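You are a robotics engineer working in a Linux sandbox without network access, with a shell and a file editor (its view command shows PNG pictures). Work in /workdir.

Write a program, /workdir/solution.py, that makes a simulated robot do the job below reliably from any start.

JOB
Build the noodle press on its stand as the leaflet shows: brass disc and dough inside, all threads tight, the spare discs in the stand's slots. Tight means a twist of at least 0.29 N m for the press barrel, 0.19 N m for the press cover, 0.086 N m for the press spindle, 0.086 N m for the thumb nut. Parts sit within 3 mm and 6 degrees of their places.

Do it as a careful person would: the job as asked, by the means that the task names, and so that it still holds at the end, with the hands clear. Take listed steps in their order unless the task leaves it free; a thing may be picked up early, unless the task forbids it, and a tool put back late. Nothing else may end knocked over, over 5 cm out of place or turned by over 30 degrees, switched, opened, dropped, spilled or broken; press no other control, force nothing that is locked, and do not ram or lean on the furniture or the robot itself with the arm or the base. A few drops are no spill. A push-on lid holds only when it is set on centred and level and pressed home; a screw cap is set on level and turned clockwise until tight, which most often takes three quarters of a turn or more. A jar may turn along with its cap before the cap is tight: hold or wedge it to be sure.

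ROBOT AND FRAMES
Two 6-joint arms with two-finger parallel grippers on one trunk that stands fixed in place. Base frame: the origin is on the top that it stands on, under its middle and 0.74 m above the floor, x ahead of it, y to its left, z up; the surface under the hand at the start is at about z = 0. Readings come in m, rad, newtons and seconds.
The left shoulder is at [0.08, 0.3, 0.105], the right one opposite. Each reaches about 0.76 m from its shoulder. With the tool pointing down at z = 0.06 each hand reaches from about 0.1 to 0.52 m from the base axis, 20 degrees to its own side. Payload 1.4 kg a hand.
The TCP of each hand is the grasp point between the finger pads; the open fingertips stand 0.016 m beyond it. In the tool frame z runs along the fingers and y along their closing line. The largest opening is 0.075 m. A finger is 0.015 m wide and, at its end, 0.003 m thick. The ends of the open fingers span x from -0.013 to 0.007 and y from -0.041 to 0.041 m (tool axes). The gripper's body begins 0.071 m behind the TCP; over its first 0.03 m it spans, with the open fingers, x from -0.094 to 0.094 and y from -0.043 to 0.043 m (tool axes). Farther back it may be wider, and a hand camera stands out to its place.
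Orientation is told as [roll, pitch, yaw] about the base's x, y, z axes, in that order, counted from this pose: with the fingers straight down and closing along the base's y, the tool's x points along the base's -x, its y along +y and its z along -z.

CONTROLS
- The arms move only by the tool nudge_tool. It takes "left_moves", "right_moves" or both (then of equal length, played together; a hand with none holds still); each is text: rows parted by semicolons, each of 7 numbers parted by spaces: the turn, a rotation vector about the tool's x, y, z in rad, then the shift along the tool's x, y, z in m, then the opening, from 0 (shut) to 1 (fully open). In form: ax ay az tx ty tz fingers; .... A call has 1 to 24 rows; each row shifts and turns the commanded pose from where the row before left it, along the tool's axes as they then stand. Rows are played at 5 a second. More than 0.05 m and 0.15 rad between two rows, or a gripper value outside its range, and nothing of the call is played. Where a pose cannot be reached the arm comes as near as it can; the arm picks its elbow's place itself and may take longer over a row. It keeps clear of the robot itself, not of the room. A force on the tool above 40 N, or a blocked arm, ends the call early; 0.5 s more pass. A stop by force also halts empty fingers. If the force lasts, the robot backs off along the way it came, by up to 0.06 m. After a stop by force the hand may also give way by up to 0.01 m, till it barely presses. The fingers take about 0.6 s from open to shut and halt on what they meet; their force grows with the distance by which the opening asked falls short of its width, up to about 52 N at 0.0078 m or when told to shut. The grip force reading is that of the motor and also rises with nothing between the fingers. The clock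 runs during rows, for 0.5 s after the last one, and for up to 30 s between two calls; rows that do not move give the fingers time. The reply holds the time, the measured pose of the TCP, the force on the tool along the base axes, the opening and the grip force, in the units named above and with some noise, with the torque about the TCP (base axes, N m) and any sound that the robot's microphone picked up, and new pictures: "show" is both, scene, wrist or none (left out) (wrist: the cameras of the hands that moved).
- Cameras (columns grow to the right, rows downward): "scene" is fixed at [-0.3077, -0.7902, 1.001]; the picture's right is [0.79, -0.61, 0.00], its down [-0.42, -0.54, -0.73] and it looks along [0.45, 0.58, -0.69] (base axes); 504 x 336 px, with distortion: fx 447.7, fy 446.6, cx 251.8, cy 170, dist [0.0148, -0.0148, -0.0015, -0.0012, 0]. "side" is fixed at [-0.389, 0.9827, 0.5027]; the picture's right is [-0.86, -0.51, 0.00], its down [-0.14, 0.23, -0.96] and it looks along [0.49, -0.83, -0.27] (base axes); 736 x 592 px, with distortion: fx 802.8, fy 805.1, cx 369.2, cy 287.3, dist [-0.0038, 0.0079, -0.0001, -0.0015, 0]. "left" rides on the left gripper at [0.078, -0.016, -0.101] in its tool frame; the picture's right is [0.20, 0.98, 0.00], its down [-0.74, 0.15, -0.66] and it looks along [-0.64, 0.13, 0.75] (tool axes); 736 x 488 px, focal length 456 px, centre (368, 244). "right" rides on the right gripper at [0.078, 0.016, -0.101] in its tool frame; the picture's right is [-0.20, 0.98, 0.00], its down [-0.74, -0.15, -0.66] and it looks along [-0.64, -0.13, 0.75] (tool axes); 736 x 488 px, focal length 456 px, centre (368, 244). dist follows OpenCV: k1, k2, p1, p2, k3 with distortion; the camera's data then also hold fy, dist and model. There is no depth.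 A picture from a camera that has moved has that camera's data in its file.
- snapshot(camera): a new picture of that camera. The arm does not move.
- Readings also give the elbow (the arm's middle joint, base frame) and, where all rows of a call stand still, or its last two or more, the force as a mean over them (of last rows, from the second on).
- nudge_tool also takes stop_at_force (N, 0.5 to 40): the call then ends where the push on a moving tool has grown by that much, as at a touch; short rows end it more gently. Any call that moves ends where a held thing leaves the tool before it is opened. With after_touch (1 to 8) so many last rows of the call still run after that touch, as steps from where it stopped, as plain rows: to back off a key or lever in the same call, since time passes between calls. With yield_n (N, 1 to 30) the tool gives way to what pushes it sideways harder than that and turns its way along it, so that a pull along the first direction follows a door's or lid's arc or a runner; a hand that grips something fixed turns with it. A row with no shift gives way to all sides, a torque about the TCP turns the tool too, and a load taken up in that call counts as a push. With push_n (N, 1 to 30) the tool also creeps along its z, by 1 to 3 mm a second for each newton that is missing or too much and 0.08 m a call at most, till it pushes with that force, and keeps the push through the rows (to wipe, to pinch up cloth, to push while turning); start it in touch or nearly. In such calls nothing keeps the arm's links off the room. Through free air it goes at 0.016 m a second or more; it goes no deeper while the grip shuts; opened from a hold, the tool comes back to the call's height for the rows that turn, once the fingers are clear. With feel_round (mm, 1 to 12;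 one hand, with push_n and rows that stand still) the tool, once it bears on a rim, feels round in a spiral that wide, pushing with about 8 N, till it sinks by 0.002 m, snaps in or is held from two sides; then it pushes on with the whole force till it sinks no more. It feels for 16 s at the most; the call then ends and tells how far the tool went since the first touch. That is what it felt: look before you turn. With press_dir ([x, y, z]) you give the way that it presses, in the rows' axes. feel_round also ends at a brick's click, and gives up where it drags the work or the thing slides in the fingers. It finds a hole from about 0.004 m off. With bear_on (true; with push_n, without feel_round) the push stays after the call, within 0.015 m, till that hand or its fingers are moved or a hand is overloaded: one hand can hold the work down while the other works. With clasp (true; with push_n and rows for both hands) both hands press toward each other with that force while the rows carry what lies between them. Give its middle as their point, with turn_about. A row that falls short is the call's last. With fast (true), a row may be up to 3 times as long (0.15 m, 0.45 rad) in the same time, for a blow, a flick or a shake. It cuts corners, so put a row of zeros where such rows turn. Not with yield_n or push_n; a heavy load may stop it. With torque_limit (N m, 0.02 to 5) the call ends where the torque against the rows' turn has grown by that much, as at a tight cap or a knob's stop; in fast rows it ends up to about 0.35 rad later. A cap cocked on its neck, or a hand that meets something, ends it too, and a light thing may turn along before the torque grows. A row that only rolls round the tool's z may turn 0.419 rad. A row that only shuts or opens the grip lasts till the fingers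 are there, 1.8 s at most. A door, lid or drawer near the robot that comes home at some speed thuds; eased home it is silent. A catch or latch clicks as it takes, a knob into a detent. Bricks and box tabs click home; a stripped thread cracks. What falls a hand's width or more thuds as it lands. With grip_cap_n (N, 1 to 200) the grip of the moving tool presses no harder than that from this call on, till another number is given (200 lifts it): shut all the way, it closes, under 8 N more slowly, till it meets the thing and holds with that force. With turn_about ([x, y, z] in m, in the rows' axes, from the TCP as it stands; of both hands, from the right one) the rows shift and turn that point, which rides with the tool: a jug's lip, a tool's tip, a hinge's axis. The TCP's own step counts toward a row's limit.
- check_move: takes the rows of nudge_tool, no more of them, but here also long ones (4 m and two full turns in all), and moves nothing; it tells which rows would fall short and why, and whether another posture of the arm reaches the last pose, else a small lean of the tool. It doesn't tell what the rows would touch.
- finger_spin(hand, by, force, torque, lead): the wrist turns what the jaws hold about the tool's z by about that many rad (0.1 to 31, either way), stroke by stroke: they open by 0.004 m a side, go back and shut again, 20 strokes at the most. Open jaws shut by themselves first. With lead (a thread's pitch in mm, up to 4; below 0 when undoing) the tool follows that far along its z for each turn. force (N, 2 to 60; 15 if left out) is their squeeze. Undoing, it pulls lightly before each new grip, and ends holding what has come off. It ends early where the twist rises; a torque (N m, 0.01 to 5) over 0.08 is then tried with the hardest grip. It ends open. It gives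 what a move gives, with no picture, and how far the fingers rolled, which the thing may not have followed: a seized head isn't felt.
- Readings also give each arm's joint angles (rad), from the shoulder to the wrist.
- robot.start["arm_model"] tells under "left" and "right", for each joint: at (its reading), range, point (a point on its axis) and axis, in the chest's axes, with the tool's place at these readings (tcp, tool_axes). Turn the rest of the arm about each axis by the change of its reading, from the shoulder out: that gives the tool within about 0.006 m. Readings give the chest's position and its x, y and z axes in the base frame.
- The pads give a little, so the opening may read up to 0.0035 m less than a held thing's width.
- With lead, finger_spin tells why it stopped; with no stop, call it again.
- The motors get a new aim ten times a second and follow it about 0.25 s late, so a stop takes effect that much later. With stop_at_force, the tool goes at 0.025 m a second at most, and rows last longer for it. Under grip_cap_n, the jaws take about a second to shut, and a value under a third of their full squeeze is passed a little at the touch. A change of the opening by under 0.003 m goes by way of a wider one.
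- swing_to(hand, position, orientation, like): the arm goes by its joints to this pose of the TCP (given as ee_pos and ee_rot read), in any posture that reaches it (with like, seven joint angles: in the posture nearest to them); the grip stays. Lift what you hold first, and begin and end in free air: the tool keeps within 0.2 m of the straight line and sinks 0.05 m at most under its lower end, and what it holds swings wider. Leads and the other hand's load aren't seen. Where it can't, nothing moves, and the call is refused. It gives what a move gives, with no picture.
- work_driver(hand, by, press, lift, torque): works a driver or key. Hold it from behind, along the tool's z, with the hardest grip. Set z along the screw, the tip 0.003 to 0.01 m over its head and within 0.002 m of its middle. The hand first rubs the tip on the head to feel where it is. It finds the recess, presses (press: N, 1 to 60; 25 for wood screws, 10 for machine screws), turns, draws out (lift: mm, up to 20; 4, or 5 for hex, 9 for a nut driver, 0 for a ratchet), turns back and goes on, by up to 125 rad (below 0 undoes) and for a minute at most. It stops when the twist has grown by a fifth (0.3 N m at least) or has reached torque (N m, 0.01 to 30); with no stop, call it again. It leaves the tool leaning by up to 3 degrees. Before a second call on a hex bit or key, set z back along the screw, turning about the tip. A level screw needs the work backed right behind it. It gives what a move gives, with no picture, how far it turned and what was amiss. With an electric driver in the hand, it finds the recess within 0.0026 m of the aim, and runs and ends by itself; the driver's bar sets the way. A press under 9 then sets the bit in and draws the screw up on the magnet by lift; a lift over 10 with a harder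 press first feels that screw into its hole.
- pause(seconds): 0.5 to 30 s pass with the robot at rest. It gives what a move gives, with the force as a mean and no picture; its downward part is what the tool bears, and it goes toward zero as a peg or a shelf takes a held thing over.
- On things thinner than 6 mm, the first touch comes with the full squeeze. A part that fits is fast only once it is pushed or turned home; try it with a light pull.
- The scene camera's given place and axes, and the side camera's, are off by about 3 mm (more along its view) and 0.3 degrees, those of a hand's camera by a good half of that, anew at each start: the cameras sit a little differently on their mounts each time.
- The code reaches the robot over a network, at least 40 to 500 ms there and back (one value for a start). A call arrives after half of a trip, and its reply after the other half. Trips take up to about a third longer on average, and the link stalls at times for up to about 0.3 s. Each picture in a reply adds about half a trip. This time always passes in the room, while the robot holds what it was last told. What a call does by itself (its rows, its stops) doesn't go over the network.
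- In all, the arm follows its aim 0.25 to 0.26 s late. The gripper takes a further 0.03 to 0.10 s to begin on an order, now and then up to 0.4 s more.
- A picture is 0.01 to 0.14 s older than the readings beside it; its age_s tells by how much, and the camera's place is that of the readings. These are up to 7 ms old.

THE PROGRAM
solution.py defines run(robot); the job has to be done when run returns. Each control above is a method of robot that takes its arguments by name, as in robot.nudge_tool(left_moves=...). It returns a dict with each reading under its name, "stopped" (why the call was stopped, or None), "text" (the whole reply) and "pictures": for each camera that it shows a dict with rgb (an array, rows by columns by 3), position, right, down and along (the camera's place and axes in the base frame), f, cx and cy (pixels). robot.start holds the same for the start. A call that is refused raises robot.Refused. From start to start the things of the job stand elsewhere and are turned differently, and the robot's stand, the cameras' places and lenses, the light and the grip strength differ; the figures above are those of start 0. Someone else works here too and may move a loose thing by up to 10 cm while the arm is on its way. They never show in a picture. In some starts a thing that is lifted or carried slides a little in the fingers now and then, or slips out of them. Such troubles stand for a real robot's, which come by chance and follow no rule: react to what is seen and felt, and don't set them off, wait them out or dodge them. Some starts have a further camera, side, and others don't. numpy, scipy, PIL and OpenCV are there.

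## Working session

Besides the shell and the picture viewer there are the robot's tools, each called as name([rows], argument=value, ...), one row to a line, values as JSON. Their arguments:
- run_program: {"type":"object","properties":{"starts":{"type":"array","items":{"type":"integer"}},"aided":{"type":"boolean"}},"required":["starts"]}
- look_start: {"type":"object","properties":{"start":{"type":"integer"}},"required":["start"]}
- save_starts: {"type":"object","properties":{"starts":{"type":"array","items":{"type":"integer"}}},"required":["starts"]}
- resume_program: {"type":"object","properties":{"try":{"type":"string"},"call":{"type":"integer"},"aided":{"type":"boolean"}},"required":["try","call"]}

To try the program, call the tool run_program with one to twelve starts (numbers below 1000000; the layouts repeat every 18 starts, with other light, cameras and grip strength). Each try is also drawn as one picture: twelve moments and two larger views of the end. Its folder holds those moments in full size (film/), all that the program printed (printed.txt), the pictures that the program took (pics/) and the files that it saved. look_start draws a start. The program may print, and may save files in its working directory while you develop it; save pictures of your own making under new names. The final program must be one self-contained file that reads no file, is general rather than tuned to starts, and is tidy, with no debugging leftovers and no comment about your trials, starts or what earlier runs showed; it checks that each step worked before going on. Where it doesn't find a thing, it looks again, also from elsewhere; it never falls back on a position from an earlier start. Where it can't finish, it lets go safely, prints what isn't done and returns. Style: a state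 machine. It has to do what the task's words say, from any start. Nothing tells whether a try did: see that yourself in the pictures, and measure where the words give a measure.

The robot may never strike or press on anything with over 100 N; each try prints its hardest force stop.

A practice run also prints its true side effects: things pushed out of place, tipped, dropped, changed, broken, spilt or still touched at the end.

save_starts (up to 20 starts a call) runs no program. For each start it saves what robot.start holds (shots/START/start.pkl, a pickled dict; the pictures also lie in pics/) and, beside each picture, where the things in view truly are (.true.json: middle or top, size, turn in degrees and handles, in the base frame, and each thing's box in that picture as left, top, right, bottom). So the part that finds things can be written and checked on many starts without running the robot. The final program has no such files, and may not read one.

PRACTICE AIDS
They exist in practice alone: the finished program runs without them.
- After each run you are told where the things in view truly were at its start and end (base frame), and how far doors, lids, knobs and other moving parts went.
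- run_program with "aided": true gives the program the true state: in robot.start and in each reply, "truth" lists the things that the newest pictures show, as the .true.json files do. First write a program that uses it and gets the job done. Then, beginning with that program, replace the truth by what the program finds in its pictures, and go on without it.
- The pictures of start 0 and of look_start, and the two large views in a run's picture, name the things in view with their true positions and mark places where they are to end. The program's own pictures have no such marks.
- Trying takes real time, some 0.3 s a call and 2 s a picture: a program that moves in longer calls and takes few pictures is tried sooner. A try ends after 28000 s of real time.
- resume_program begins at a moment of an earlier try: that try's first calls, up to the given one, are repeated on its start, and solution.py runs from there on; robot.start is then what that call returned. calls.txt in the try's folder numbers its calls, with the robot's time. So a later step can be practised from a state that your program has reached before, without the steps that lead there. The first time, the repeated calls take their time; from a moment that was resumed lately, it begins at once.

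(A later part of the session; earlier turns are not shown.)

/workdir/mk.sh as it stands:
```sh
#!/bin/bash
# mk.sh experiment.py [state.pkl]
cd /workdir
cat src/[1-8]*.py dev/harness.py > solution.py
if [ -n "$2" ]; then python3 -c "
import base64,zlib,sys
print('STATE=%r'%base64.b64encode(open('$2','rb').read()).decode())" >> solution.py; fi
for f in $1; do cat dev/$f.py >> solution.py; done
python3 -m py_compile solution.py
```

```bash
cd /workdir && cat src/45_room.py src/50_arm.py src/55_hand.py
```

```text
# ---------------------------------------------------------------------------------------------
# What stands where, and the room that an arm takes up
# ---------------------------------------------------------------------------------------------

class Room:
    def __init__(self, board):
        self.board, self.stand = board, board @ STAND_ON_BOARD
        self.places = {name: board @ place for name, place in LAID_OUT.items()}
        self.lost = dict.fromkeys(LOOSE)  # where each part that has to be sought was last
        self.mounted = []

    def put(self, name, place):
        self.places[name] = place
        self.lost.pop(name, None)

    def lose(self, name, spot):
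        self.places.pop(name, None)
        self.lost[name] = spot

    def thing(self, name):
        return KINDS[name].shape, self.places[name]

    def middle(self, name):
        return apply(self.places[name], KINDS[name].middle)

    def landmarks(self):
        return [(BOARD, self.board), (STAND, self.stand)]

    def parts(self, without=()):
        return [self.thing(name) for name in self.places if name not in without]

    def things(self, without=()):
        return self.landmarks() + self.parts(without)

    def obstacles(self, without=()):
        return self.things(without) + [(POLE, np.eye(4)), (PLATTER, self.board),
                                       (LEAFLET, self.board @ LEAFLET_ON_BOARD), (TABLE, np.eye(4))]

    def ground(self, points):
        """The height of the table, the board or the stand under each point."""
        heights = np.zeros(points.shape[:-1])
        for shape, place in self.landmarks():
            slab = shape.prisms[0]
            heights[distance_beside(slab.outline, apply(inv(place), points)) < 0] = (
                place[2, 3] + slab.high)
        return heights

    def resting(self, kind, attitude, spots):
        """The poses of a part in this attitude, set down with its middle over each spot."""
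        places = pose(spots) @ attitude @ pose(-kind.middle)
        corners = apply(places, kind.corners)
        return shifted(places, (self.ground(corners) - corners[..., 2]).max(-1)[..., None] * Z)


# Balls (x, y, z, radius) in the tool frame that cover a shut finger, and the rest of a right hand.
FINGER_BALLS = MM * np.array([
    [5, 1.5, 14.5, 1.5], [-6.5, 1.5, 14.5, 1.5], [5, 2.2, 5, 2.5], [4.5, 3, -5, 3.3],
    [4, 4, -15, 4.5], [2, 7, -28, 7.5], [0, 10, -42, 11], [-2, 13, -57, 16], [-13, 2, 6, 2.5],
    [-20, 3, -4, 3.3], [-7, 3, -4, 3.3], [-28, 4, -15, 4.5], [-11, 4, -15, 4.5], [-38, 6, -28, 7],
    [-18, 7, -30, 8], [-52, 8, -42, 9], [-26, 10, -43, 11], [-70, 11, -53, 13], [-88, 12, -61, 15],
    [-25, 13, -59, 15], [-48, 13, -59, 15]])
HAND_BALLS = MM * np.array(
    [[x, y, -80, 17] for x in (-10, -44, -78) for y in (-32, 0, 32)]
    + [[10, 8, -118, 12], [35, 11, -116, 12], [60, 14, -113, 12], [86, 17, -110, 23],
       [-44, 0, -105, 38], [-80, 0, -100, 19], [-44, 0, -140, 37], [-44, 0, -175, 39]])
# The arm's balls: the two wrist motors, the forearm, and last the upper arm and the foot.
LINK_RADII = MM * np.array([44, 44, 42, 50, 60, 62, 48, 44, 44, 50, 52])
UPRIGHT_LINKS = 5
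# Roughly what the robot itself keeps between the hand and the upper arm.
GUARD_BALLS = MM * np.array([[-35, 0, -115, 85], [76, 20, -155, 25]])


def ball_gaps(centres, radii, other_centres, other_radii):
    apart = norm(centres[..., :, None, :] - other_centres[..., None, :, :], axis=-1)
    return (apart - radii[:, None] - other_radii).min((-1, -2))


# ---------------------------------------------------------------------------------------------
# One arm: moving it exactly in spite of its soft joints, and looking through its camera
# ---------------------------------------------------------------------------------------------

STIFFNESS = np.array([80.0, 80, 80, 10, 10, 10])
FRICTION_LAG = np.array([7, 13.5, 12.5, 10.3, 6.3, 6.3]) * 1e-3
SHAKE = FRICTION_LAG * [1, 1, -1, 1, -1, 1]
ROWS_PER_CALL = 24


class Setback(Exception):
    """A step did not go as planned."""


def eased(count):
    """Fractions of a way, one for each row, that start and stop gently."""
    rows = np.arange(count) + 0.5
    speed = np.minimum(np.minimum(rows + 0.5, count - rows) / 2, 1)
    return np.cumsum(speed) / speed.sum()


def row(start, goal, opening):
    step = inv(start) @ goal
    numbers = (*rotvec(step), *step[:3, 3], np.clip(opening / FULL_OPENING, 0, 1))
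    return " ".join("%.7f" % number for number in numbers)


class Arm:
    def __init__(self, robot, hand):
        self.robot, self.hand, self.reply = robot, hand, robot.start
        self.calibration = Calibration(hand)
        self.command = self.reading
        self.aim = self.angles
        self.opening, self.grip_cap = FULL_OPENING, 200
        self.stated_mount = inv(self.reading) @ camera_pose(robot.start["pictures"][hand])
        self.mount = self.stated_mount

    @property
    def reading(self):
        rotation = Rotation.from_euler("xyz", self.reply[self.hand + "_ee_rot"]).as_matrix()
        return pose(self.reply[self.hand + "_ee_pos"], rotation @ FINGERS_DOWN)

    @property
    def angles(self):
        return joints(self.hand, self.reading)

    @property
    def lag(self):
        return joints(self.hand, self.command) - self.angles

    @property
    def lean(self):
        return np.clip(self.lag / 0.004, -1, 1)

    @property
    def tool(self):
        return self.calibration.tool(self.angles, self.lean)

    @property
    def aimed(self):
        return self.calibration.tool(self.aim)

    @property
    def width(self):
        return self.reply[self.hand + "_grip_width"]

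    @property
    def torque(self):
        """The torque against a clockwise turn about the vertical."""
        return self.reply[self.hand + "_torque"][2]

    def solve(self, tool):
        angles = self.calibration.angles(tool)
        if self.calibration.margin(angles).min() < 0:
            raise Setback("a pose is out of reach")
        return angles

    def send(self, commands, openings=None, fast=False, **stops):
        """Plays joint commands, one a row. Tells whether one of the given stops cut that short."""
        rows, previous = [], joints(self.hand, self.command)
        longest = np.array([0.048, 0.147]) * (3 if fast else 1)
        for angles, opening in zip(commands, openings or [self.opening] * len(commands)):
            angles = np.clip(angles, JOINT_LOW + 0.004, JOINT_HIGH - 0.004)
            way = twist_between(self.command, chain(self.hand, angles)[0])
            pieces = int((norm(way.reshape(2, 3), axis=1) / longest).max()) + 1
            for target in chain(self.hand, np.linspace(previous, angles, pieces + 1)[1:])[0]:
                rows.append(row(self.command, target, opening))
                self.command = target
            previous, self.opening = angles, opening
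        for first in range(0, len(rows), ROWS_PER_CALL):
            moves = {self.hand + "_moves": ";".join(rows[first:first + ROWS_PER_CALL])}
            self.reply = self.robot.nudge_tool(grip_cap_n=self.grip_cap, fast=fast, **stops, **moves)
            why = self.reply["stopped"]
            if why:
                self.command, self.aim = self.reading, self.angles
                if stops and "left the tool" not in why:
                    return True
                raise Setback(why)
            if "out of reach" in self.reply["text"]:
                self.regain_command()
                raise Setback("the %s arm fell short" % self.hand)
        return False

    def regain_command(self):
        """Sets the commanded pose to the present one, where it is only roughly known."""
        self.command, self.aim = self.reading, self.angles
        with suppress(self.robot.Refused):
            self.reply = self.robot.swing_to(hand=self.hand,
                                             position=self.reply[self.hand + "_ee_pos"],
                                             orientation=self.reply[self.hand + "_ee_rot"])

    def guarded(self, path):
        """Whether the robot would halt the arm on this path to keep it clear of itself."""
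        some = np.unique(np.linspace(0, len(path) - 1, ROWS_PER_CALL).round().astype(int))
        tools = [self.command, *chain(self.hand, np.array(path)[some])[0]]
        rows = ";".join(row(a, b, self.opening) for a, b in zip(tools, tools[1:]))
        return "would meet" in self.robot.check_move(**{self.hand + "_moves": rows})["text"]

    def against_friction(self, path):
        """Commands that lead each moving joint by what its friction holds it back."""
        steps = np.diff([self.aim] + list(path), axis=0)
        self.aim = path[-1]
        return [angles + FRICTION_LAG * np.clip(step / 3e-4, -1, 1)
                for angles, step in zip(path, steps)]

    def shaken(self, rows=8):
        """A dying tremble about the aim, which leaves no joint stuck beside it."""
        sizes = np.linspace(1.7, 0.7, rows) * (-1) ** np.arange(rows)
        return [self.aim + SHAKE * size for size in sizes] + [self.aim]

    def straight(self, start, goal, step_mm):
        """Joint angles along a straight line of the tool."""
        way = twist_between(start, goal)
        count = max(norm(way[:3]) / (step_mm * MM), norm(way[3:]) / 0.1)
        return self.solve(twisted(start, np.outer(eased(int(count + 2)), way), start[:3, 3]))

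    def paced(self, corners):
        """Joint angles, a row apart at travelling speed, along straight lines of the joints."""
        fine = np.vstack([np.linspace(a, b, 8) for a, b in zip(corners, corners[1:])])
        tools = chain(self.hand, fine)[0]
        shifts = norm(np.diff(tools[:, :3, 3], axis=0), axis=1)
        turns = norm(np.diff(tools[:, :3, :3], axis=0), axis=(1, 2)) / np.sqrt(2)
        rows = np.r_[0, np.cumsum(np.maximum(shifts / 0.04, turns / 0.135) + 1e-6)]
        marks = eased(int(rows[-1] + 2.5)) * rows[-1]
        return np.transpose([np.interp(marks, rows, column) for column in fine.T])

    def follow(self, path):
        commands = self.against_friction(path)
        self.send(commands + commands[-1:])

    def move(self, *goals, step_mm=10.0):
        starts = (self.aimed, *goals)
        self.follow(np.vstack([self.straight(a, b, step_mm) for a, b in zip(starts, goals)]))

    def arc(self, start, centre, angle, sink=0.0, step=0.14):
        """Joint angles that turn the tool clockwise about an upright axis."""
        shares = eased(int(abs(angle) / step + 2.5))
        return self.solve(twisted(start, np.outer(shares, np.r_[-sink * Z, -angle * Z]), centre))

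    def effort(self, force, point, torque=(0, 0, 0)):
        """The lead of the command that makes the tool bear on a point with this force and torque."""
        moment = np.cross(point - self.tool[:3, 3], force) + torque
        return jacobian(self.hand, self.angles).T @ np.r_[force, moment] / STIFFNESS

    def set_fingers(self, opening, cap=None, rows=2):
        self.grip_cap = cap or self.grip_cap
        self.send([joints(self.hand, self.command)] * rows, [opening] * rows)

    def find_mount(self, pictures):
        """Finds where the camera sits from how the open fingers show in its pictures."""
        views = [View(picture) for picture in pictures]
        for view in views:
            view.camera = self.stated_mount
        wires, offsets = finger_wires(self.hand, self.width), np.arange(-7, 7.1, 0.5) * MM
        moves = np.array([pose(self.stated_mount[:3, :3] @ [a, b, 0])
                          for a in offsets for b in offsets])
        best = moves[rate_moves(views, wires, np.eye(4), moves, 3).argmax()]
        fit = Fit(views, wires, np.eye(4), spread(2, 0.2), (6, 4, 2),
                  pivot=self.stated_mount[:3, 3], start=best)
        self.mount = inv(fit.place) @ self.stated_mount

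    def picture(self):
        return self.robot.snapshot(camera=self.hand)["pictures"][self.hand]

    def look(self):
        view = View(self.picture())
        view.camera = self.tool @ self.mount
        mask_fingers(view, self.tool, self.width)
        return view


class Worker(Arm):
    """An arm that knows the room, the other arm and what it holds, and keeps clear of them."""

    def __init__(self, robot, hand):
        super().__init__(robot, hand)
        self.room, self.other = None, None
        self.load, self.held = None, None

    def balls(self, angles, opening=None, loaded=False):
        opening = max(self.opening, self.width) if opening is None else opening
        finger = FINGER_BALLS + [0, opening / 2, 0, 0]
        local = np.vstack([finger, finger * [1, -1, 1, 1], HAND_BALLS])
        local[:, 1] *= -SIDE[self.hand]
        if loaded and self.load:
            corners = apply(self.held, KINDS[self.load].corners)
            local = np.vstack([np.c_[corners, np.zeros(len(corners))], local])
        _, points, axes = chain(self.hand, angles + self.calibration.values[:6])
        links = [points[4] + 0.06 * axes[4], *np.linspace(points[3], points[2], 5)[:-1],
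                 *np.linspace(points[2], points[1], 5), points[0] * [1, 1, 0.25]]
        centres = [apply(self.calibration.tool(angles), local[:, :3]),
                   apply(self.calibration.ends()[0], np.stack(links, -2))]
        return np.concatenate(centres, -2), np.r_[local[:, 3], LINK_RADII]

    def gaps(self, angles, opening=None, without=(), beside=None, loaded=False):
        """How far the arm stays from each obstacle, from itself, and from the other arm, which
        stands where it is or at each of the joint angles in beside."""
        centres, radii = self.balls(angles, opening, loaded)
        free, free_radii = centres[..., :-UPRIGHT_LINKS, :], radii[:-UPRIGHT_LINKS]
        upright = centres[..., -UPRIGHT_LINKS:, :], radii[-UPRIGHT_LINKS:]
        guard = apply(self.calibration.tool(angles), GUARD_BALLS[:, :3] * [1, -SIDE[self.hand], 1])
        gaps = [(shape.distance(apply(inv(place), free)) - free_radii).min(-1)
                for shape, place in self.room.obstacles(without)]
        gaps += [ball_gaps(centres[..., :-len(LINK_RADII), :], radii[:-len(LINK_RADII)], *upright),
                 ball_gaps(guard, GUARD_BALLS[:, 3], *upright)]
        gaps += [ball_gaps(free, free_radii, *self.other.balls(posture, loaded=True)) - 12 * MM
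                 for posture in ([self.other.aim] if beside is None else beside)]
        return np.stack(gaps, -1)

    def dislike(self, tools, opening=None, without=(), beside=None):
        """A cost for each tool pose: for joints near their ends and for things near the arm."""
        angles = self.calibration.angles(tools)
        margin = self.calibration.margin(angles)
        cost, able = np.full(margin.shape, np.inf), margin > 0.05
        if able.any():
            gaps = np.maximum(self.gaps(angles[able], opening, without, beside), -2 * MM)
            crowding = np.where(gaps > -2 * MM, 2 * np.exp(-gaps / (4 * MM)), np.inf).sum(-1)
            cost[able] = (crowding + 3 * np.exp(-margin[able] / 0.08)
                          + 0.15 * norm(angles[able][:, 4:], axis=-1))
        return cost

    def clear_way(self, path):
        """Whether a path keeps its distance, but for leaving and reaching close quarters."""
        fine = np.vstack([np.linspace(a, b, 2, endpoint=False)
                          for a, b in zip([self.aim, *path], path)] + [path[-1]])
        if self.calibration.margin(path).min() < min(self.calibration.margin(self.aim), 0):
            return False
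        gaps = self.gaps(fine, loaded=True)
        tips = chain(self.hand, fine)[0][:, :3, 3]
        needed = 25 * MM
        for end in (0, -1):
            away = norm(tips - tips[end], axis=1)[:, None]
            needed = np.minimum(needed, gaps[end] - 0.3 * np.abs(gaps[end]) - MM + 0.15 * away)
        return gaps[-1].min() > -3 * MM and (gaps > needed).all() and not self.guarded(path)

    def way_to(self, goal):
        """The shortest of some paths, over and round things, that is clear."""
        rng = np.random.default_rng(0)
        ends = [[angles] + [self.raised(angles, height) for height in (0.04, 0.09, 0.15, 0.22)]
                for angles in (self.aim, goal)]
        detours = [(a, b) for a in ends[0] for b in ends[1]]
        wander = [0.25, 0.3, 0.25, 0.2, 0.1, 0.2]
        for ways in (detours, [rng.normal(way, wander) for way in detours * 8]):
            paths = [self.paced([self.aim, *way, goal]) for way in ways]
            for path in sorted(paths, key=len):
                if self.clear_way(path):
                    return path
        raise Setback("no clear way for the %s arm" % self.hand)

    def travel(self, tool):
        goal = self.solve(tool)
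        if norm(goal - self.aim) > 0.02:
            self.follow(self.way_to(goal))

    def travel_to_best(self, tools, costs):
        """Goes to the least disliked of some poses to which there is a way; tells if it did."""
        for index in np.argsort(costs)[:min(4, np.isfinite(costs).sum())]:
            try:
                path = self.way_to(self.solve(tools[index]))
            except Setback:
                continue
            self.follow(path)
            return True
        return False

    def raised(self, angles, height, margin=0.15):
        """The joint angles with the tool so much higher, tipped outward as far as that needs."""
        tool = shifted(self.calibration.tool(angles), height * Z)
        tips = np.outer(np.arange(0, 1.3, 0.02), [np.sin(angles[0]), -np.cos(angles[0]), 0])
        choices = self.calibration.angles(turn_about(tool[:3, 3], tips) @ tool)
        return choices[np.minimum(self.calibration.margin(choices), margin).argmax()]

    def lift(self, height):
        heights = eased(int(height / 0.009 + 2)) * height
        self.follow([self.raised(self.aim, up, np.clip(self.calibration.margin(self.aim), 0, 0.05))
                     for up in heights])

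    def polar(self, reach, bearing, height, pitch, yaw=0):
        """A tool pose told from the arm's foot; bearing and yaw count outward, in degrees."""
        tool = (pose(shoulder(self.hand) * [1, 1, 0]) @ about(Z, SIDE[self.hand] * bearing * DEG)
                @ pose([reach, 0, height]) @ about(Z, SIDE[self.hand] * yaw * DEG)
                @ about(Y, np.pi - pitch * DEG))
        return self.calibration.tool(self.raised(self.calibration.angles(tool), 0, 0.04))

    @property
    def parked(self):
        return self.polar(0.25, 0, 0.2, 25)

    def park(self):
        self.travel(self.parked)

    def view_from(self, point, distances, pitches, yaws, slant=35, beside=None):
        """Goes where the camera sees a point, slant degrees off the tool's axis, if it can."""
        eye, bearing = self.mount[:3, 3], heading(point - shoulder(self.hand))
        ray = np.sin(slant * DEG) * unit(-eye * [1, 1, 0]) + np.cos(slant * DEG) * Z
        distance, pitch, yaw = np.reshape(np.meshgrid(distances, pitches, yaws), (3, -1))
        tools = (pose(point) @ about(Z, bearing + yaw * DEG) @ about(Y, np.pi - pitch * DEG)
                 @ pose(-eye - np.outer(distance, ray)))
        costs = self.dislike(tools, beside=beside) + 8 * distance + pitch * DEG
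        for index in np.flatnonzero(np.isfinite(costs)):
            camera = apply(tools[index], eye)
            before = point + 0.05 * unit(camera - point) + 0.015 * np.array([X, -X, Y, -Y])
            costs[index] += hidden(before, camera, self.room.things()).sum()
        return self.travel_to_best(tools, np.where(tools[:, 2, 3] > 0.11, costs, np.inf))
```

```bash
cd /workdir && cat src/60_find.py src/65_eyes.py dev/harness.py dev/y1.py
```

```text
# ---------------------------------------------------------------------------------------------
# Finding the loose parts
# ---------------------------------------------------------------------------------------------

TILE = 0.08
FIXTURES = Shape(*BOARD.prisms[1:])


def grid(half, step):
    marks = np.arange(-half, half + step / 2, step)
    return np.array([[x, y, 0] for x in marks for y in marks])


def tipped(angles, ways):
    """Attitudes that lean by each of these angles toward so many sides."""
    sides = np.arange(ways) * 2 * np.pi / ways
    return [about([np.cos(side), np.sin(side), 0], angle * DEG) for angle in angles for side in sides]


ATTITUDES = {RING: list(about(Z, np.array([0, 20, 40]) * DEG)),
             BARREL: tipped([0], 1) + tipped([90], 20)[:10],
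             DOUGH: tipped([0], 1) + tipped([90], 12)[:6],
             PISTON: tipped([0], 1) + tipped([35], 4),
             COVER: tipped([0], 1) + tipped([15], 4),
             SPINDLE: tipped([84], 24),
             HANDLE: list(about(Z, np.arange(0, 180, 10) * DEG)),
             **{name: tipped([0], 1) for name in (NUT, BRASS, *SPARES)}}


def best_views(views, points, count):
    """The views that show the most of these points from near by."""
    worth = np.array([view.sees(points).mean() / norm(view.eye - points.mean(0)) for view in views])
    return [views[i] for i in np.argsort(-worth)[:count] if worth[i] > 0.5]


def best_spot(views, room, kind, attitude, spots, slack):
    """How well the pictures show a part in this attitude at the best of these spots, and where."""
    places = room.resting(kind, attitude, spots)
    centre = places[len(places) // 2]
    rates = rate_moves(views, kind.shape, centre, places @ inv(centre), slack, 70)
    return rates.max(), places[rates.argmax()]


def best_first(found):
    return [place for _, place in sorted(found, key=lambda pair: -pair[0])]


def settle(views, room, name, spot):
    """How well the pictures show a part near a spot, however it may lie there, and its pose."""
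    kind, spots = KINDS[name], spot * [1, 1, 0] + grid(12 * MM, 3 * MM)
    attitudes = tipped([0, 180], 1) + tipped([18, 38], 6) + tipped([90], 12) + tipped([135], 8)
    if name == RING:
        attitudes = [attitude @ turn for attitude in attitudes for turn in ATTITUDES[RING]]
    places = best_first([best_spot(views, room, kind, attitude, spots, 3) for attitude in attitudes])
    fits = [Fit(views, kind.shape, place, spread(4, 6), (8, 5, 4), pivot=apply(place, kind.middle))
            for place in places[:8]]
    place = max(fits, key=lambda fit: (fit.score - 0.2) * fit.count).place
    return rate_moves(views, kind.shape, place, np.eye(4)[None], 3)[0], place


def sighting(views, room, name, tiles):
    """How well the pictures show a part within these square patches of ground, and its pose."""
    kind, found, spots = KINDS[name], [], []
    for tile in tiles:
        patch = tile + grid(TILE / 2, 5 * MM)
        near = best_views(views, patch[::5] + 0.02 * Z, 5)
        found += [best_spot(near, room, kind, attitude, patch, 4)
                  for attitude in ATTITUDES[name] if near]
    taken, settled = room.things([name]) + [(PLATTER, room.board)], [(0.0, None)]
    for place in best_first(found):
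        spot = apply(place, kind.middle)
        if (len(spots) < 3 and all(norm(spot - other) > 0.02 for other in spots)
                and all(shape.distance(apply(inv(at), spot)) > 3 * MM for shape, at in taken)):
            spots.append(spot)
            near = best_views(views, apply(place, kind.corners), 5)
            settled += [settle(near, room, name, spot)] if near else []
    return max(settled, key=lambda pair: pair[0])


def find_board(views):
    """The board's pose from the fixed cameras, and how well they show it."""
    shape, found = Group(Room(np.eye(4)).things()), []
    moves = pose(grid(0.1, 8 * MM))
    for spot in ([0.33, y, 0] for y in (-0.2, 0, 0.2)):
        for place in pose(spot) @ about(Z, np.arange(-24, 25, 3) * DEG):
            rates = rate_moves(views, shape, place, moves, 3)
            found.append((rates.max(), moves[rates.argmax()] @ place))
    place = best_first(found)[0]
    fits = [Fit([view], shape, place, spread(np.array([8, 8, 0.01]), np.array([0.01, 0.01, 2])),
                (8, 5, 3, 2)) for view in views]
    twist = np.average([twist_between(place, fit.place) for fit in fits], 0,
                       [fit.score * fit.count + 1e-6 for fit in fits])
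    return twisted(place, twist, place[:3, 3]), max(rate for rate, _ in found)


# Reach, bearing, height, pitch and yaw of the poses from which each hand sees all of its side.
SURVEY = [(0.22, -35, 0.165, 0, 0), (0.2, -60, 0.165, 0, 0), (0.33, -45, 0.17, 25, 0),
          (0.33, -65, 0.15, 5, 60), (0.36, -70, 0.16, 10, 0), (0.22, -30, 0.165, 0, -50),
          (0.16, -15, 0.16, 0, 0), (0.22, 20, 0.165, 0, -50), (0.22, 45, 0.165, 0, -100),
          (0.35, -10, 0.17, 15, -60), (0.3, 0, 0.155, 0, 0), (0.22, -5, 0.165, 0, 50)]
GROUND = [tile for tile in grid(0.56, TILE) + [0.04, 0.04, 0]
          if tile[0] > 0.1 and abs(tile[1]) < 0.55
          and min(norm((tile - shoulder(hand))[:2]) for hand in SIDE) < 0.53]
SURELY, LIKELY = 0.38, 0.27  # how well the pictures have to show a part that is sought


class Eyes:
    """What both hands' cameras tell about the room, the hands themselves and their loads."""

    def __init__(self, room, arms):
        self.room, self.arms = room, arms

    def loads(self):
        return [(KINDS[arm.load].pinched, arm.tool @ arm.held) for arm in self.arms if arm.load]

    def look(self, arm):
        """Takes a picture, and learns from the board in it where the hand truly is."""
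        view, room = arm.look(), self.room
        doubt, pivot = arm.calibration.doubt(arm.angles, arm.lean), arm.tool[:3, 3]
        others, landmarks = room.parts() + self.loads(), Group(room.landmarks())
        if np.sqrt(np.trace(doubt[3:, 3:])) > 0.7 * DEG:
            fit = search([view], landmarks, np.eye(4), 0.6 * doubt, pivot, others, 6, 6000)
        else:
            fit = Fit([view], landmarks, np.eye(4), 2 * doubt, (5, 3, 2), others, pivot)
        dbg("cal", arm.hand, fit.score, fit.count, twist_between(arm.tool, inv(fit.place) @ arm.tool) / U)
        if fit.score > 0.4 and fit.count > 60:
            arm.calibration.learn(arm.angles, arm.lean, inv(fit.place) @ arm.tool, fit.information)
        view.camera = arm.tool @ arm.mount
        return view

    def survey(self):
        """Pictures of all the ground in reach."""
        views = []
        for arm in self.arms:
            arm.other.park()
            arm.opening, taken = 0, []
            for where in SURVEY:
                if arm.travel_to_best([arm.polar(*where)], [0]):
                    taken.append((self.look(arm), arm.angles, arm.lean))
            for view, angles, lean in taken:
                view.camera = arm.calibration.tool(angles, lean) @ arm.mount
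                views.append(view)
        return views

    def look_around(self, spot):
        """Pictures of the ground round a spot, from three sides."""
        arm = min(self.arms, key=lambda arm: norm(spot - shoulder(arm.hand)))
        arm.other.park()
        arm.opening = 0
        return [self.look(arm) for yaws in ((-80, -60, -40), (-15, 0, 15), (40, 60, 80))
                if arm.view_from(spot, (0.27, 0.3, 0.33), (-8, 0, 8, 16, 25), yaws, slant=27)]

    def find(self, name, views, near=None):
        """Seeks a part in these pictures. Tells how well they show it, and its pose."""
        tiles = [tile for tile in GROUND if near is None or norm((tile - near)[:2]) < 0.16]
        known = [(FIXTURES, self.room.board)] + self.room.things([name])[1:]
        rate, place = sighting([view.without(known) for view in views], self.room, name, tiles)
        dbg("find", name, rate, place is not None and (apply(place, KINDS[name].middle) / MM, tilt(place) / DEG))
        return rate, place

    def seek(self, name, views):
        """Finds a part in pictures of all the ground, with a closer look if they leave a doubt."""
        rate, place = self.find(name, views)
        if place is not None and rate < SURELY:
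            rate, place = self.find(name, self.look_around(place[:3, 3]) + views)
        if rate > LIKELY:
            self.room.put(name, place)

    def seek_lost(self):
        """Looks for each lost part where it last was, and then everywhere."""
        for name, spot in list(self.room.lost.items()):
            if spot is not None:
                rate, place = self.find(name, self.look_around(spot), spot)
                if rate > SURELY:
                    self.room.put(name, place)
        views = self.survey() if self.room.lost else []
        for name in list(self.room.lost):
            self.seek(name, views)

    def refit(self, name, view, shift_mm, turn_deg):
        """Measures a part anew from near by; it counts as lost if it isn't there."""
        room, place, middle = self.room, self.room.places[name], self.room.middle(name)
        fit = search([view], KINDS[name].shape, place, spread(shift_mm, turn_deg), middle,
                     room.things([name]))
        dbg("refit", name, fit.score, fit.count, twist_between(place, fit.place, middle) / U)
        show("refit", [view], [(KINDS[name].shape, fit.place)])
        if fit.count > 30 and fit.score < 0.3:
            room.lose(name, middle)
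            raise Setback("the %s isn't where it was" % name)
        room.put(name, fit.place)

    def see_load(self, arm, view):
        """Measures how a part sits between the fingers, and tells how well it shows."""
        guess = arm.tool @ arm.held
        slide = spread(np.array([1.5, 1, 1.5]), np.array([1, 2.5, 1]), arm.tool)
        fit = search([view], KINDS[arm.load].pinched, guess, slide, apply(arm.tool, PAD),
                     self.room.things())
        dbg("in hand", fit.score, fit.count, twist_between(arm.held, inv(arm.tool) @ fit.place, PAD) / U, "width", arm.width / MM)
        show("held", [view], [(KINDS[arm.load].pinched, fit.place)])
        arm.held = inv(arm.tool) @ fit.place
        return fit.score

    def sight(self, arm, step):
        """Where the held part is, measured from its parent in the pictures of both hands."""
        room, views = self.room, [self.look(arm), self.look(arm.other)]
        self.see_load(arm, views[0])
        shape, place = room.thing(step.parent) if step.parent else (STAND, room.stand)
        others = self.loads() + [thing for thing in room.things() if thing[1] is not place]
        mouth = step.base(room)[:3, 3] + step.mouth * Z
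        for view in views:
            fit = Fit([view], shape, place, spread(1.2, 0.2), (6, 4, 2), others, mouth)
            dbg("  parent", fit.score, fit.count, twist_between(place, fit.place, mouth) / U)
            view.camera = place @ inv(fit.place) @ view.camera
        fit = Fit(views, step.kind.pinched, arm.tool @ arm.held, spread(1.5, 1.5), (8, 5, 3, 2),
                  room.things(), apply(arm.tool, PAD))
        dbg("  sight", fit.score, fit.count, twist_between(arm.tool @ arm.held, fit.place) / U, "off", (fit.place[:3, 3] - step.base(room)[:3, 3]) / MM, fit.place[:2, 2] / DEG)
        show("sight", views, [(step.kind.pinched, fit.place), (shape, place)])
        return fit.place

    def locate(self, step, views, guesses):
        """Where a part sits on the press, from the best of some guesses."""
        fits = [Fit(views, step.kind.shape, guess, spread(1.5, 1.5), (6, 4, 2),
                    self.room.things([step.name]), apply(guess, step.kind.middle))
                for guess in guesses]
        fit = max(fits, key=lambda fit: (fit.score - 0.2) * fit.count)
        dbg("locate", step.name, fit.score, fit.count, (fit.place - step.base(self.room))[:3, 3] / MM, fit.place[:2, 2] / DEG, "yaw", heading(fit.place[:3, 0]) / DEG, np.array([f.score for f in fits]))
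        show("locate", views, [(step.kind.shape, fit.place)] + self.room.things([step.name])[-1:])
        return fit


# ---- development harness ----
import pickle,base64,zlib,traceback,time,os
np.set_printoptions(precision=2,suppress=True,linewidth=200)
U=np.array([MM]*3+[DEG]*3)
class Proxy:
    def __init__(s,r,n=0): s.r=r;s.start=r.start;s.Refused=r.Refused;s.n=n;s.t=r.start.get('time',0);s.truth={};s.note(r.start)
    def note(s,x):
        s.t=x.get('time',s.t)
        for t in x.get('truth') or []:
            o=s.truth.get(t['name']); s.truth[t['name']]=t
            if o and not (JOB[0] and JOB[0].step and JOB[0].step.name==t['name'] and STATE_[0]!='pick') and 'pakoda' not in t['name'] and norm(np.subtract(o['centre'],t['centre']))>0.0035: dbg('  !! MOVED',t['name'],o['centre'],t['centre'],t['yaw'],t['tilt'])
    def __getattr__(s,k):
        f=getattr(s.r,k)
        def g(**a):
            x=f(**a);s.n+=1;s.note(x);s.last=x
            for line in x.get('text','').split('\n'):
                if k!='check_move' and any(w in line.lower() for w in('sound','heard','stopp','short','reach','clear of')): dbg('  !!',line[:300])
            return x
        return g
P_=None;JOB=[None];BUSY=set();LOG=[];SHOWN=[0]
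def dbg(*a):
    LOG.append('%4d %5.0f '%(P_.n,P_.t)+' '.join('%.2f'%x if isinstance(x,(float,np.floating)) else str(x) for x in a))
    open('log.txt','a').write(LOG[-1]+'\n')
def show(tag,views,items,size=None):
    ims=[]
    sh,pl=items[0]; pts=apply(pl,sh.rows[:,:3]); c=(pts.max(0)+pts.min(0))/2; rad=size or max(norm(pts-c,axis=1).max()*1.5,0.035)
    for v in views[-3:]:
        r=rad*v.focal[0]/norm(c-v.eye); sc=160/r; u=v.project(c)
        M=np.array([[sc,0,160-sc*u[0]],[0,sc,160-sc*u[1]]]); im=cv2.warpAffine(np.ascontiguousarray(v.rgb[:,:,::-1]),M,(320,320),flags=cv2.INTER_CUBIC)
        for k,(s,p) in enumerate(items):
            q,_=v.contour(s,p); q=q[v.sees(q,items[:k]+items[k+1:])]
            for w in v.project(q)*sc+M[:,2]: cv2.circle(im,(int(round(w[0])),int(round(w[1]))),1,[(0,255,0),(255,0,255),(255,255,0)][k%3],-1)
        im=np.ascontiguousarray(im[::-1,::-1]); cv2.putText(im,'%d %s'%(P_.n,tag),(3,14),0,0.5,(0,0,255),1); ims.append(im)
    SHOWN[0]+=1; cv2.imwrite('d%04d_%03d_%s.jpg'%(P_.n,SHOWN[0],tag),np.hstack(ims))
STATE_=['']
import io
CLS={c.__name__:c for c in(Job,Worker,Room,Eyes,Planner,Calibration)}
def flatten(o,seen):
    if o is P_: return ('@',)
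    if isinstance(o,Step): return ('@step',o.name)
    if isinstance(o,Kind): return ('@kind',[k for k in KINDS if KINDS[k] is o][0])
    if isinstance(o,Grip): return ('@grip',tuple(o))
    if type(o).__name__ in CLS:
        if id(o) not in seen: seen[id(o)]=None; seen[id(o)]=(type(o).__name__,{k:flatten(v,seen) for k,v in o.__dict__.items()})
        return ('@obj',id(o))
    if isinstance(o,dict): return {k:flatten(v,seen) for k,v in o.items() if k!='pictures'}
    if isinstance(o,(list,tuple)): return [flatten(v,seen) for v in o]
    return o
def inflate(seen,root):
    objs={i:CLS[c].__new__(CLS[c]) for i,(c,d) in seen.items()}
    def f(o):
        if isinstance(o,tuple): return P_ if o[0]=='@' else [s for s in STEPS if s.name==o[1]][0] if o[0]=='@step' else KINDS[o[1]] if o[0]=='@kind' else Grip(*o[1]) if o[0]=='@grip' else objs[o[1]]
        if isinstance(o,dict): return {k:f(v) for k,v in o.items()}
        return [f(v) for v in o] if isinstance(o,list) else o
    for i,(c,d) in seen.items(): objs[i].__dict__.update(DEFAULTS.get(c,{})); objs[i].__dict__.update(f(d))
    return objs[root]
DEFAULTS={}
HOOKS=[]
def mark(job,state):
    JOB[0]=job; STATE_[0]=state.__name__; seen={}; flatten(job,seen)
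    dbg('==',state.__name__,job.step and job.step.name,'real %.0f'%(time.time()-T0))
    if state.__name__ not in('find','wake'): open('state_%d.pkl'%P_.n,'wb').write(zlib.compress(pickle.dumps((P_.n,seen,id(job),state.__name__,P_.truth))))
    for h in HOOKS: h(job,state)
def restore(blob):
    n,seen,root,name,truth=pickle.loads(zlib.decompress(blob))
    if P_: P_.n=n; P_.truth={**truth,**P_.truth}
    job=inflate(seen,root); return job,getattr(job,name)
def tell(*names):
    o=[]
    for n in names:
        t=P_.truth.get(n)
        if t: o+=[n[-7:],(np.array(t['centre'][:2]+t['foot_top_z'])*1e3).round().astype(int),'yaw %d tilt %d'%(t['yaw'],t['tilt'])]
    if o: dbg('  TRUTH',*o)
T0=time.time()
def run(robot):
    global P_
    P_=Proxy(robot)
    try:
        if 'STATE' in globals(): job,state=restore(base64.b64decode(STATE))
        else: job=Job(P_); state=job.wake
        job.run(state)
    except Exception: dbg(traceback.format_exc()); print(LOG[-1][-200:])
    dbg('real',time.time()-T0,'cpu',time.process_time())
def lost_hook(job,state):
    if state.__name__=='choose_step' and job.step and job.step.name not in SPARES and job.step.name in P_.truth:
        if norm(np.array(P_.truth[job.step.name]['centre'][:2])-job.room.stand[:2,3])>0.03: raise RuntimeError('LOST')
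HOOKS.append(lost_hook)
```

```bash
cd /workdir && ./mk.sh y1 && cat src/30_vision.py src/40_kin.py
```

```text
# ---------------------------------------------------------------------------------------------
# Vision: shapes are fitted to the edges in pictures
# ---------------------------------------------------------------------------------------------

def camera_pose(picture):
    axes = np.c_[picture["right"], picture["down"], picture["along"]]
    return pose(picture["position"], Rotation.from_matrix(axes).as_matrix())


class View:
    """One picture with its camera's pose and a mask of the pixels that show the room."""

    def __init__(self, picture):
        self.focal = np.array([picture["f"], picture.get("fy", picture["f"])])
        self.centre = np.array([picture["cx"], picture["cy"]]) - 0.5
        self.lens = np.vstack([np.c_[np.diag(self.focal), self.centre], Z])
        self.rgb = np.ascontiguousarray(picture["rgb"], np.uint8)
        if "dist" in picture:
            self.rgb = cv2.undistort(self.rgb, self.lens, np.array(picture["dist"], float))
        lab = cv2.cvtColor(self.rgb.astype(np.float32) / 255, cv2.COLOR_RGB2Lab)
        self.lab = cv2.GaussianBlur(lab, (0, 0), 0.6)
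        self.camera = camera_pose(picture)
        self.free = np.zeros(self.rgb.shape[:2], np.uint8)
        self.free[3:-3, 3:-3] = 1
        self.edge_maps = {}

    @property
    def eye(self):
        return self.camera[:3, 3]

    def project(self, points):
        local = (points - self.eye) @ self.camera[:3, :3]
        return local[..., :2] / np.maximum(local[..., 2:], 1e-4) * self.focal + self.centre

    def rays(self, pixels):
        flat = (pixels - self.centre) / self.focal
        return np.concatenate([flat, np.ones_like(flat[..., :1])], -1) @ self.camera[:3, :3].T

    def index(self, pixels):
        rows, columns = self.free.shape
        return (np.clip(pixels[..., 1] + 0.5, 0, rows - 1).astype(int),
                np.clip(pixels[..., 0] + 0.5, 0, columns - 1).astype(int))

    def outline(self, points):
        """A mask of the pixels that a convex body with these corners covers."""
        mask = np.zeros_like(self.free)
        if ((points - self.eye) @ self.camera[:3, 2]).min() > 0.01:
            hull = cv2.convexHull(np.round(self.project(points)).astype(np.int32))
            cv2.fillConvexPoly(mask, hull, 1)
        return mask

    def without(self, things):
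        """The same view with the pixels of these things masked."""
        view = copy(self)
        view.free = self.free.copy()
        for shape, place in things:
            for prism in shape.prisms:
                view.free[self.outline(apply(place, prism.corners)) > 0] = 0
        view.free = cv2.erode(view.free, np.ones((7, 7), np.uint8))
        return view

    def sees(self, points, others=()):
        seen = self.free[self.index(self.project(points))] > 0
        seen[seen] = ~hidden(points[seen], self.eye, others)
        return seen

    def contour(self, shape, place):
        """The shape's edge points that face the camera, with their normals in the picture."""
        points, tangents = shape.contour(apply(inv(place), self.eye))
        points, tangents = apply(place, points), tangents @ place[:3, :3].T
        along = unit(self.project(points + 1e-4 * tangents) - self.project(points))
        return points, np.c_[-along[:, 1], along[:, 0]]

    def edges_near(self, pixels, normals, reach):
        """Offsets along each normal at which the picture has an edge, and how clear each is."""
        steps = np.arange(-reach - 4, reach + 5)
        tangents = np.c_[normals[:, 1], -normals[:, 0]]
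        profile = 0
        for side in (-2, -1, 0, 1, 2):
            grid = (pixels + side * tangents)[:, None] + steps[:, None] * normals[:, None]
            profile += cv2.remap(self.lab, grid.astype(np.float32), None, cv2.INTER_LINEAR,
                                 borderMode=cv2.BORDER_REPLICATE) / 5
        slope = norm(profile[:, 2:] - profile[:, :-2], axis=2) / 2
        before, middle, after = slope[:, 2:-4], slope[:, 3:-3], slope[:, 4:-2]
        rise = np.maximum(middle - np.minimum(slope[:, :-6], slope[:, 6:]), 0)
        peak = (middle >= before) & (middle > after)
        fine = (after - before) / np.maximum(2 * (2 * middle - before - after), 1e-6)
        offsets = steps[4:-4] + np.clip(fine, -0.5, 0.5)
        free = self.free[self.index(pixels[:, None] + offsets[..., None] * normals[:, None])]
        return offsets, peak * free * clearness(rise)

    def edge_map(self, slack):
        """For eight directions: how much more of an edge lies near each pixel than all around."""
        if slack not in self.edge_maps:
            dx, dy = (cv2.Sobel(self.lab, -1, *order, scale=1 / 8) for order in ((1, 0), (0, 1)))
            xx, xy, yy = (cv2.GaussianBlur(cv2.transform(a * b, np.ones((1, 3))), (0, 0), 0.7)
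                          for a, b in ((dx, dx), (dx, dy), (dy, dy)))
            strength = np.sqrt(np.hypot(xx - yy, 2 * xy))
            clear = clearness(np.maximum(strength - 0.8 * cv2.blur(strength, (9, 9)), 0) * 1.5)
            angle = np.arctan2(2 * xy, xx - yy)
            disc = cv2.getStructuringElement(cv2.MORPH_ELLIPSE, (2 * slack + 1,) * 2)
            maps = []
            for k in range(8):
                match = np.clip(2 * np.cos(angle - np.float32(k * np.pi / 4)) - 0.8, 0, 1)
                grown = cv2.dilate((255 * clear * match).astype(np.uint8), disc)
                clutter = cv2.blur(grown, (61, 61))
                maps.append(cv2.GaussianBlur(grown, (0, 0), 0.5 * slack).astype(np.int16) - clutter)
            self.edge_maps[slack] = np.array(maps)
        return self.edge_maps[slack]


def clearness(rise):
    return rise ** 2 / (rise ** 2 + 1.5 * rise + 1.5)


def direction_bin(normals):
    return np.round(np.arctan2(normals[:, 1], normals[:, 0]) * 8 / np.pi).astype(int) % 8


def rate_moves(views, shape, place, moves, slack, most=200):
    """For each small move of a shape: the share of its edges that the pictures bear out."""
    hits, counts = np.zeros(len(moves)), np.zeros(len(moves))
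    for view in views:
        points, normals = view.contour(shape, place)
        stride = len(points) // most + 1
        points = np.c_[points, np.ones(len(points))][::stride].astype(np.float32)
        matrices = (view.lens @ inv(view.camera)[:3] @ moves).astype(np.float32)
        across, down, depth = matrices.transpose(1, 0, 2) @ points.T
        depth = np.maximum(depth, 1e-4)
        height, width = view.free.shape
        pixels = (np.clip(down / depth + 0.5, 0, height - 1).astype(np.int32) * width
                  + np.clip(across / depth + 0.5, 0, width - 1).astype(np.int32))
        free = view.free.take(pixels)
        found = view.edge_map(slack).take(pixels + direction_bin(normals[::stride]) * view.free.size)
        hits += (found * free).mean(1) / 255
        counts += free.mean(1)
    return hits / (counts + 0.5)


class Fit:
    """Fits a shape's pose to pictures, starting from a guess with a known covariance.

    place is the result, information what the pictures tell of it (for twists about the pivot),
    score the share of its edges that were found, and count how many were looked for.
    """

    def __init__(self, views, shape, guess, covariance, reaches=(6, 3), others=(), pivot=None,
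                 start=None):
        self.pivot = guess[:3, 3] if pivot is None else pivot
        self.place = guess if start is None else start
        self.information, self.score, self.count = np.zeros((6, 6)), 0.0, 0
        prior = inv(covariance)
        for reach in reaches:
            found = [self.sample(view, shape, reach, others) for view in views]
            found = [sample for sample in found if sample]
            if not found:
                self.score, self.count = 0.0, 0
                return
            slopes, offsets, weights = (np.vstack(column) for column in zip(*found))
            gone, step = twist_between(guess, self.place, self.pivot), np.zeros(6)
            for spread in np.geomspace(reach / 2, max(0.7, reach / 5), 8):
                misses = offsets - (slopes @ step)[:, None]
                likely = weights * np.exp(-0.5 * (misses / spread) ** 2)
                share = likely / (likely.sum(1, keepdims=True) + 0.25) / (1.5 * spread) ** 2
                self.information = (slopes.T * share.sum(1)) @ slopes
                pull = slopes.T @ (share * offsets).sum(1) - prior @ gone
                step = np.linalg.solve(self.information + prior, pull)
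            self.place = twisted(self.place, step, self.pivot)
            self.score, self.count = likely.max(1).mean(), len(slopes)

    @property
    def merit(self):
        return self.score * self.count / (self.count + 20)

    def sample(self, view, shape, reach, others):
        points, normals = view.contour(shape, self.place)
        seen = view.sees(points, others)
        if not seen.any():
            return None
        points, normals = points[seen], normals[seen]
        pixels = view.project(points)
        push = np.stack([((view.project(points + 1e-5 * axis) - pixels) * normals).sum(1) / 1e-5
                         for axis in (X, Y, Z)], 1)
        slopes = np.c_[push, np.cross(points - self.pivot, push)]
        return (slopes, *view.edges_near(pixels, normals, reach))


def spread(shift_mm, turn_deg, axes=np.eye(3)):
    """The covariance of a twist with these deviations along and about the given axes."""
    both = np.kron(np.eye(2), axes[:3, :3])
    deviations = np.r_[np.ones(3) * shift_mm * MM, np.ones(3) * turn_deg * DEG]
    return both @ np.diag(deviations ** 2) @ both.T


def search(views, shape, guess, covariance, pivot, others=(), slack=5, count=3000):
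    """Like a Fit, for a guess that may be too far off: it starts from the best of many moves."""
    twists = np.random.default_rng(0).multivariate_normal(np.zeros(6), covariance, count)
    moves = twisted(np.eye(4), twists, pivot)
    best = np.argsort(-rate_moves(views, shape, guess, moves, slack))[:4]
    fits = [Fit(views, shape, guess, 3 * covariance, (2 * slack + 2, slack + 2, 4, 2), others,
                pivot, start) for start in (guess, *(moves[best] @ guess))]
    return max(fits, key=lambda fit: fit.merit)


# ---------------------------------------------------------------------------------------------
# Kinematics of one arm
# ---------------------------------------------------------------------------------------------

FINGERS_DOWN = np.diag([-1.0, 1.0, -1.0])
UPPER_ARM, FOREARM, WRIST = np.array([0, 0, 0.264]), np.array([0.245, 0, 0.06]), 0.074
WRIST_TO_TCP = np.array([0.044, 0, 0.1663])
STRAIGHT_ELBOW = -np.arctan2(FOREARM[0], FOREARM[2])
JOINT_LOW = np.array([-2.5, -1.5359, 0.035 - np.pi / 2, -1.5359 - np.pi / 2, -1.5359, -2.0595])
JOINT_HIGH = np.array([2.5, 2.059, 3.054 - np.pi / 2, 1.5359 - np.pi / 2, 1.5359, 2.0595])


def shoulder(hand):
    return np.array([0.06, 0.3 * SIDE[hand], 0.105])


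def chain(hand, angles):
    """The tool's pose, and a point on each joint's axis and its direction."""
    links = (0.02 * X, UPPER_ARM, FOREARM, -WRIST * Z, 0 * X, FINGERS_DOWN @ WRIST_TO_TCP)
    frame, points, axes = pose(shoulder(hand)), [], []
    for angle, axis, link in zip(np.moveaxis(angles, -1, 0), (Z, Y, Y, Y, X, Z), links):
        frame = frame @ about(axis, angle)
        points.append(frame[..., :3, 3])
        axes.append(frame[..., :3, :3] @ axis)
        frame = frame @ pose(link)
    return frame @ pose(rotation=FINGERS_DOWN), np.array(points), np.array(axes)


def jacobian(hand, angles):
    tool, points, axes = chain(hand, angles)
    return np.c_[np.cross(axes, tool[:3, 3] - points), axes].T


def joints(hand, tool):
    """The joint angles for a tool pose; the elbow comes out straight where it is too far."""
    wrist = apply(tool, -WRIST_TO_TCP) - shoulder(hand)
    swivel = heading(wrist)
    r = about(Z, -swivel) @ tool @ pose(rotation=FINGERS_DOWN)
    pitch = np.arctan2(r[..., 0, 2], r[..., 2, 2])
    out = norm(wrist[..., :2], axis=-1) - 0.02 + WRIST * np.sin(pitch)
    up = wrist[..., 2] + WRIST * np.cos(pitch)
    upper, fore = norm(UPPER_ARM), norm(FOREARM)
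    cosine = np.clip((out ** 2 + up ** 2 - upper ** 2 - fore ** 2) / (2 * upper * fore), -1, 1)
    bend = np.arccos(cosine)
    lift = np.arctan2(out, up) - np.arctan2(fore * np.sin(bend), upper + fore * cosine)
    elbow = bend + STRAIGHT_ELBOW
    return np.stack([swivel, lift, elbow, pitch - lift - elbow,
                     np.arcsin(np.clip(-r[..., 1, 2], -1, 1)),
                     np.arctan2(r[..., 1, 0], r[..., 1, 1])], -1)


def gravity_load(hand, angles):
    """Roughly the torque that the arm's own weight puts on each joint."""
    tool, points, axes = chain(hand, angles)
    centres = [*((points[1:4] + points[2:5]) / 2), points[4] + 0.08 * tool[..., :3, 2]]
    load = np.zeros(points.shape[:-1])
    for last, (centre, newtons) in enumerate(zip(centres, (14, 10, 8, 8)), 2):
        load[:last] += (np.cross(centre - points[:last], -newtons * Z) * axes[:last]).sum(-1)
    return np.moveaxis(load, 0, -1)


class Calibration:
    """Where the tool truly is for given motor readings, learnt from pictures of the board.

    The unknowns are each joint's offset, sag and play, and the errors of the foot and the hand.
    """

    PRIOR = np.r_[[0.05] * 6, [0.002] * 3, [0.015] * 3, [0.003] * 6,
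                  [0.02] * 3, [0.03] * 3, [0.001] * 3, [0.005] * 3]

    def __init__(self, hand):
        self.hand, self.records = hand, []
        self.values, self.covariance = np.zeros(30), np.diag(self.PRIOR ** 2)

    def joint_error(self, angles, lean):
        offset, sag, play = self.values[:18].reshape(3, 6)
        return offset + sag * gravity_load(self.hand, angles) + play * lean

    def ends(self):
        foot, hand = self.values[18:].reshape(2, 6)
        return twisted(np.eye(4), foot, shoulder(self.hand)), pose(hand[:3], rot(hand[3:]))

    def tool(self, angles, lean=0):
        foot, hand = self.ends()
        return foot @ chain(self.hand, angles + self.joint_error(angles, lean))[0] @ hand

    def angles(self, tool):
        """The readings at which the tool is truly there."""
        foot, hand = self.ends()
        true = joints(self.hand, inv(foot) @ tool @ inv(hand))
        return true - self.joint_error(true - self.values[:6], 0)

    def margin(self, angles):
        """How far these readings stay from the joints' ends; below 0 they are out of reach."""
        bend = angles[..., 2] - STRAIGHT_ELBOW + min(self.values[2], 0)
        return np.minimum(np.minimum(angles - JOINT_LOW, JOINT_HIGH - angles).min(-1), bend - 0.25)

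    def slopes(self, angles, lean):
        tool, by_joint = self.tool(angles), jacobian(self.hand, angles + self.values[:6])
        by_foot = np.eye(6)
        by_foot[:3, 3:] = np.cross(np.eye(3), tool[:3, 3] - shoulder(self.hand)).T
        return np.c_[by_joint, by_joint * gravity_load(self.hand, angles), by_joint * lean,
                     by_foot, np.kron(np.eye(2), tool[:3, :3])]

    def doubt(self, angles, lean):
        slopes = self.slopes(angles, lean)
        return slopes @ self.covariance @ slopes.T + spread(0.5, 0.15)

    def learn(self, angles, lean, tool, information):
        noise = inv(information + np.eye(6)) + spread(0.3, 0.08)
        self.records.append((angles, lean, tool, inv(noise)))
        for _ in range(3 if len(self.records) < 6 else 1):
            total, pull = np.diag(self.PRIOR ** -2), -self.values / self.PRIOR ** 2
            for at, leaning, seen, weight in self.records:
                slopes, miss = self.slopes(at, leaning), twist_between(self.tool(at, leaning), seen)
                weight = weight / (1 + (miss @ weight @ miss / 30) * (len(self.records) >= 6))
                total += slopes.T @ weight @ slopes
                pull += slopes.T @ weight @ miss
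            self.covariance = inv(total)
            self.values = self.values + self.covariance @ pull
```

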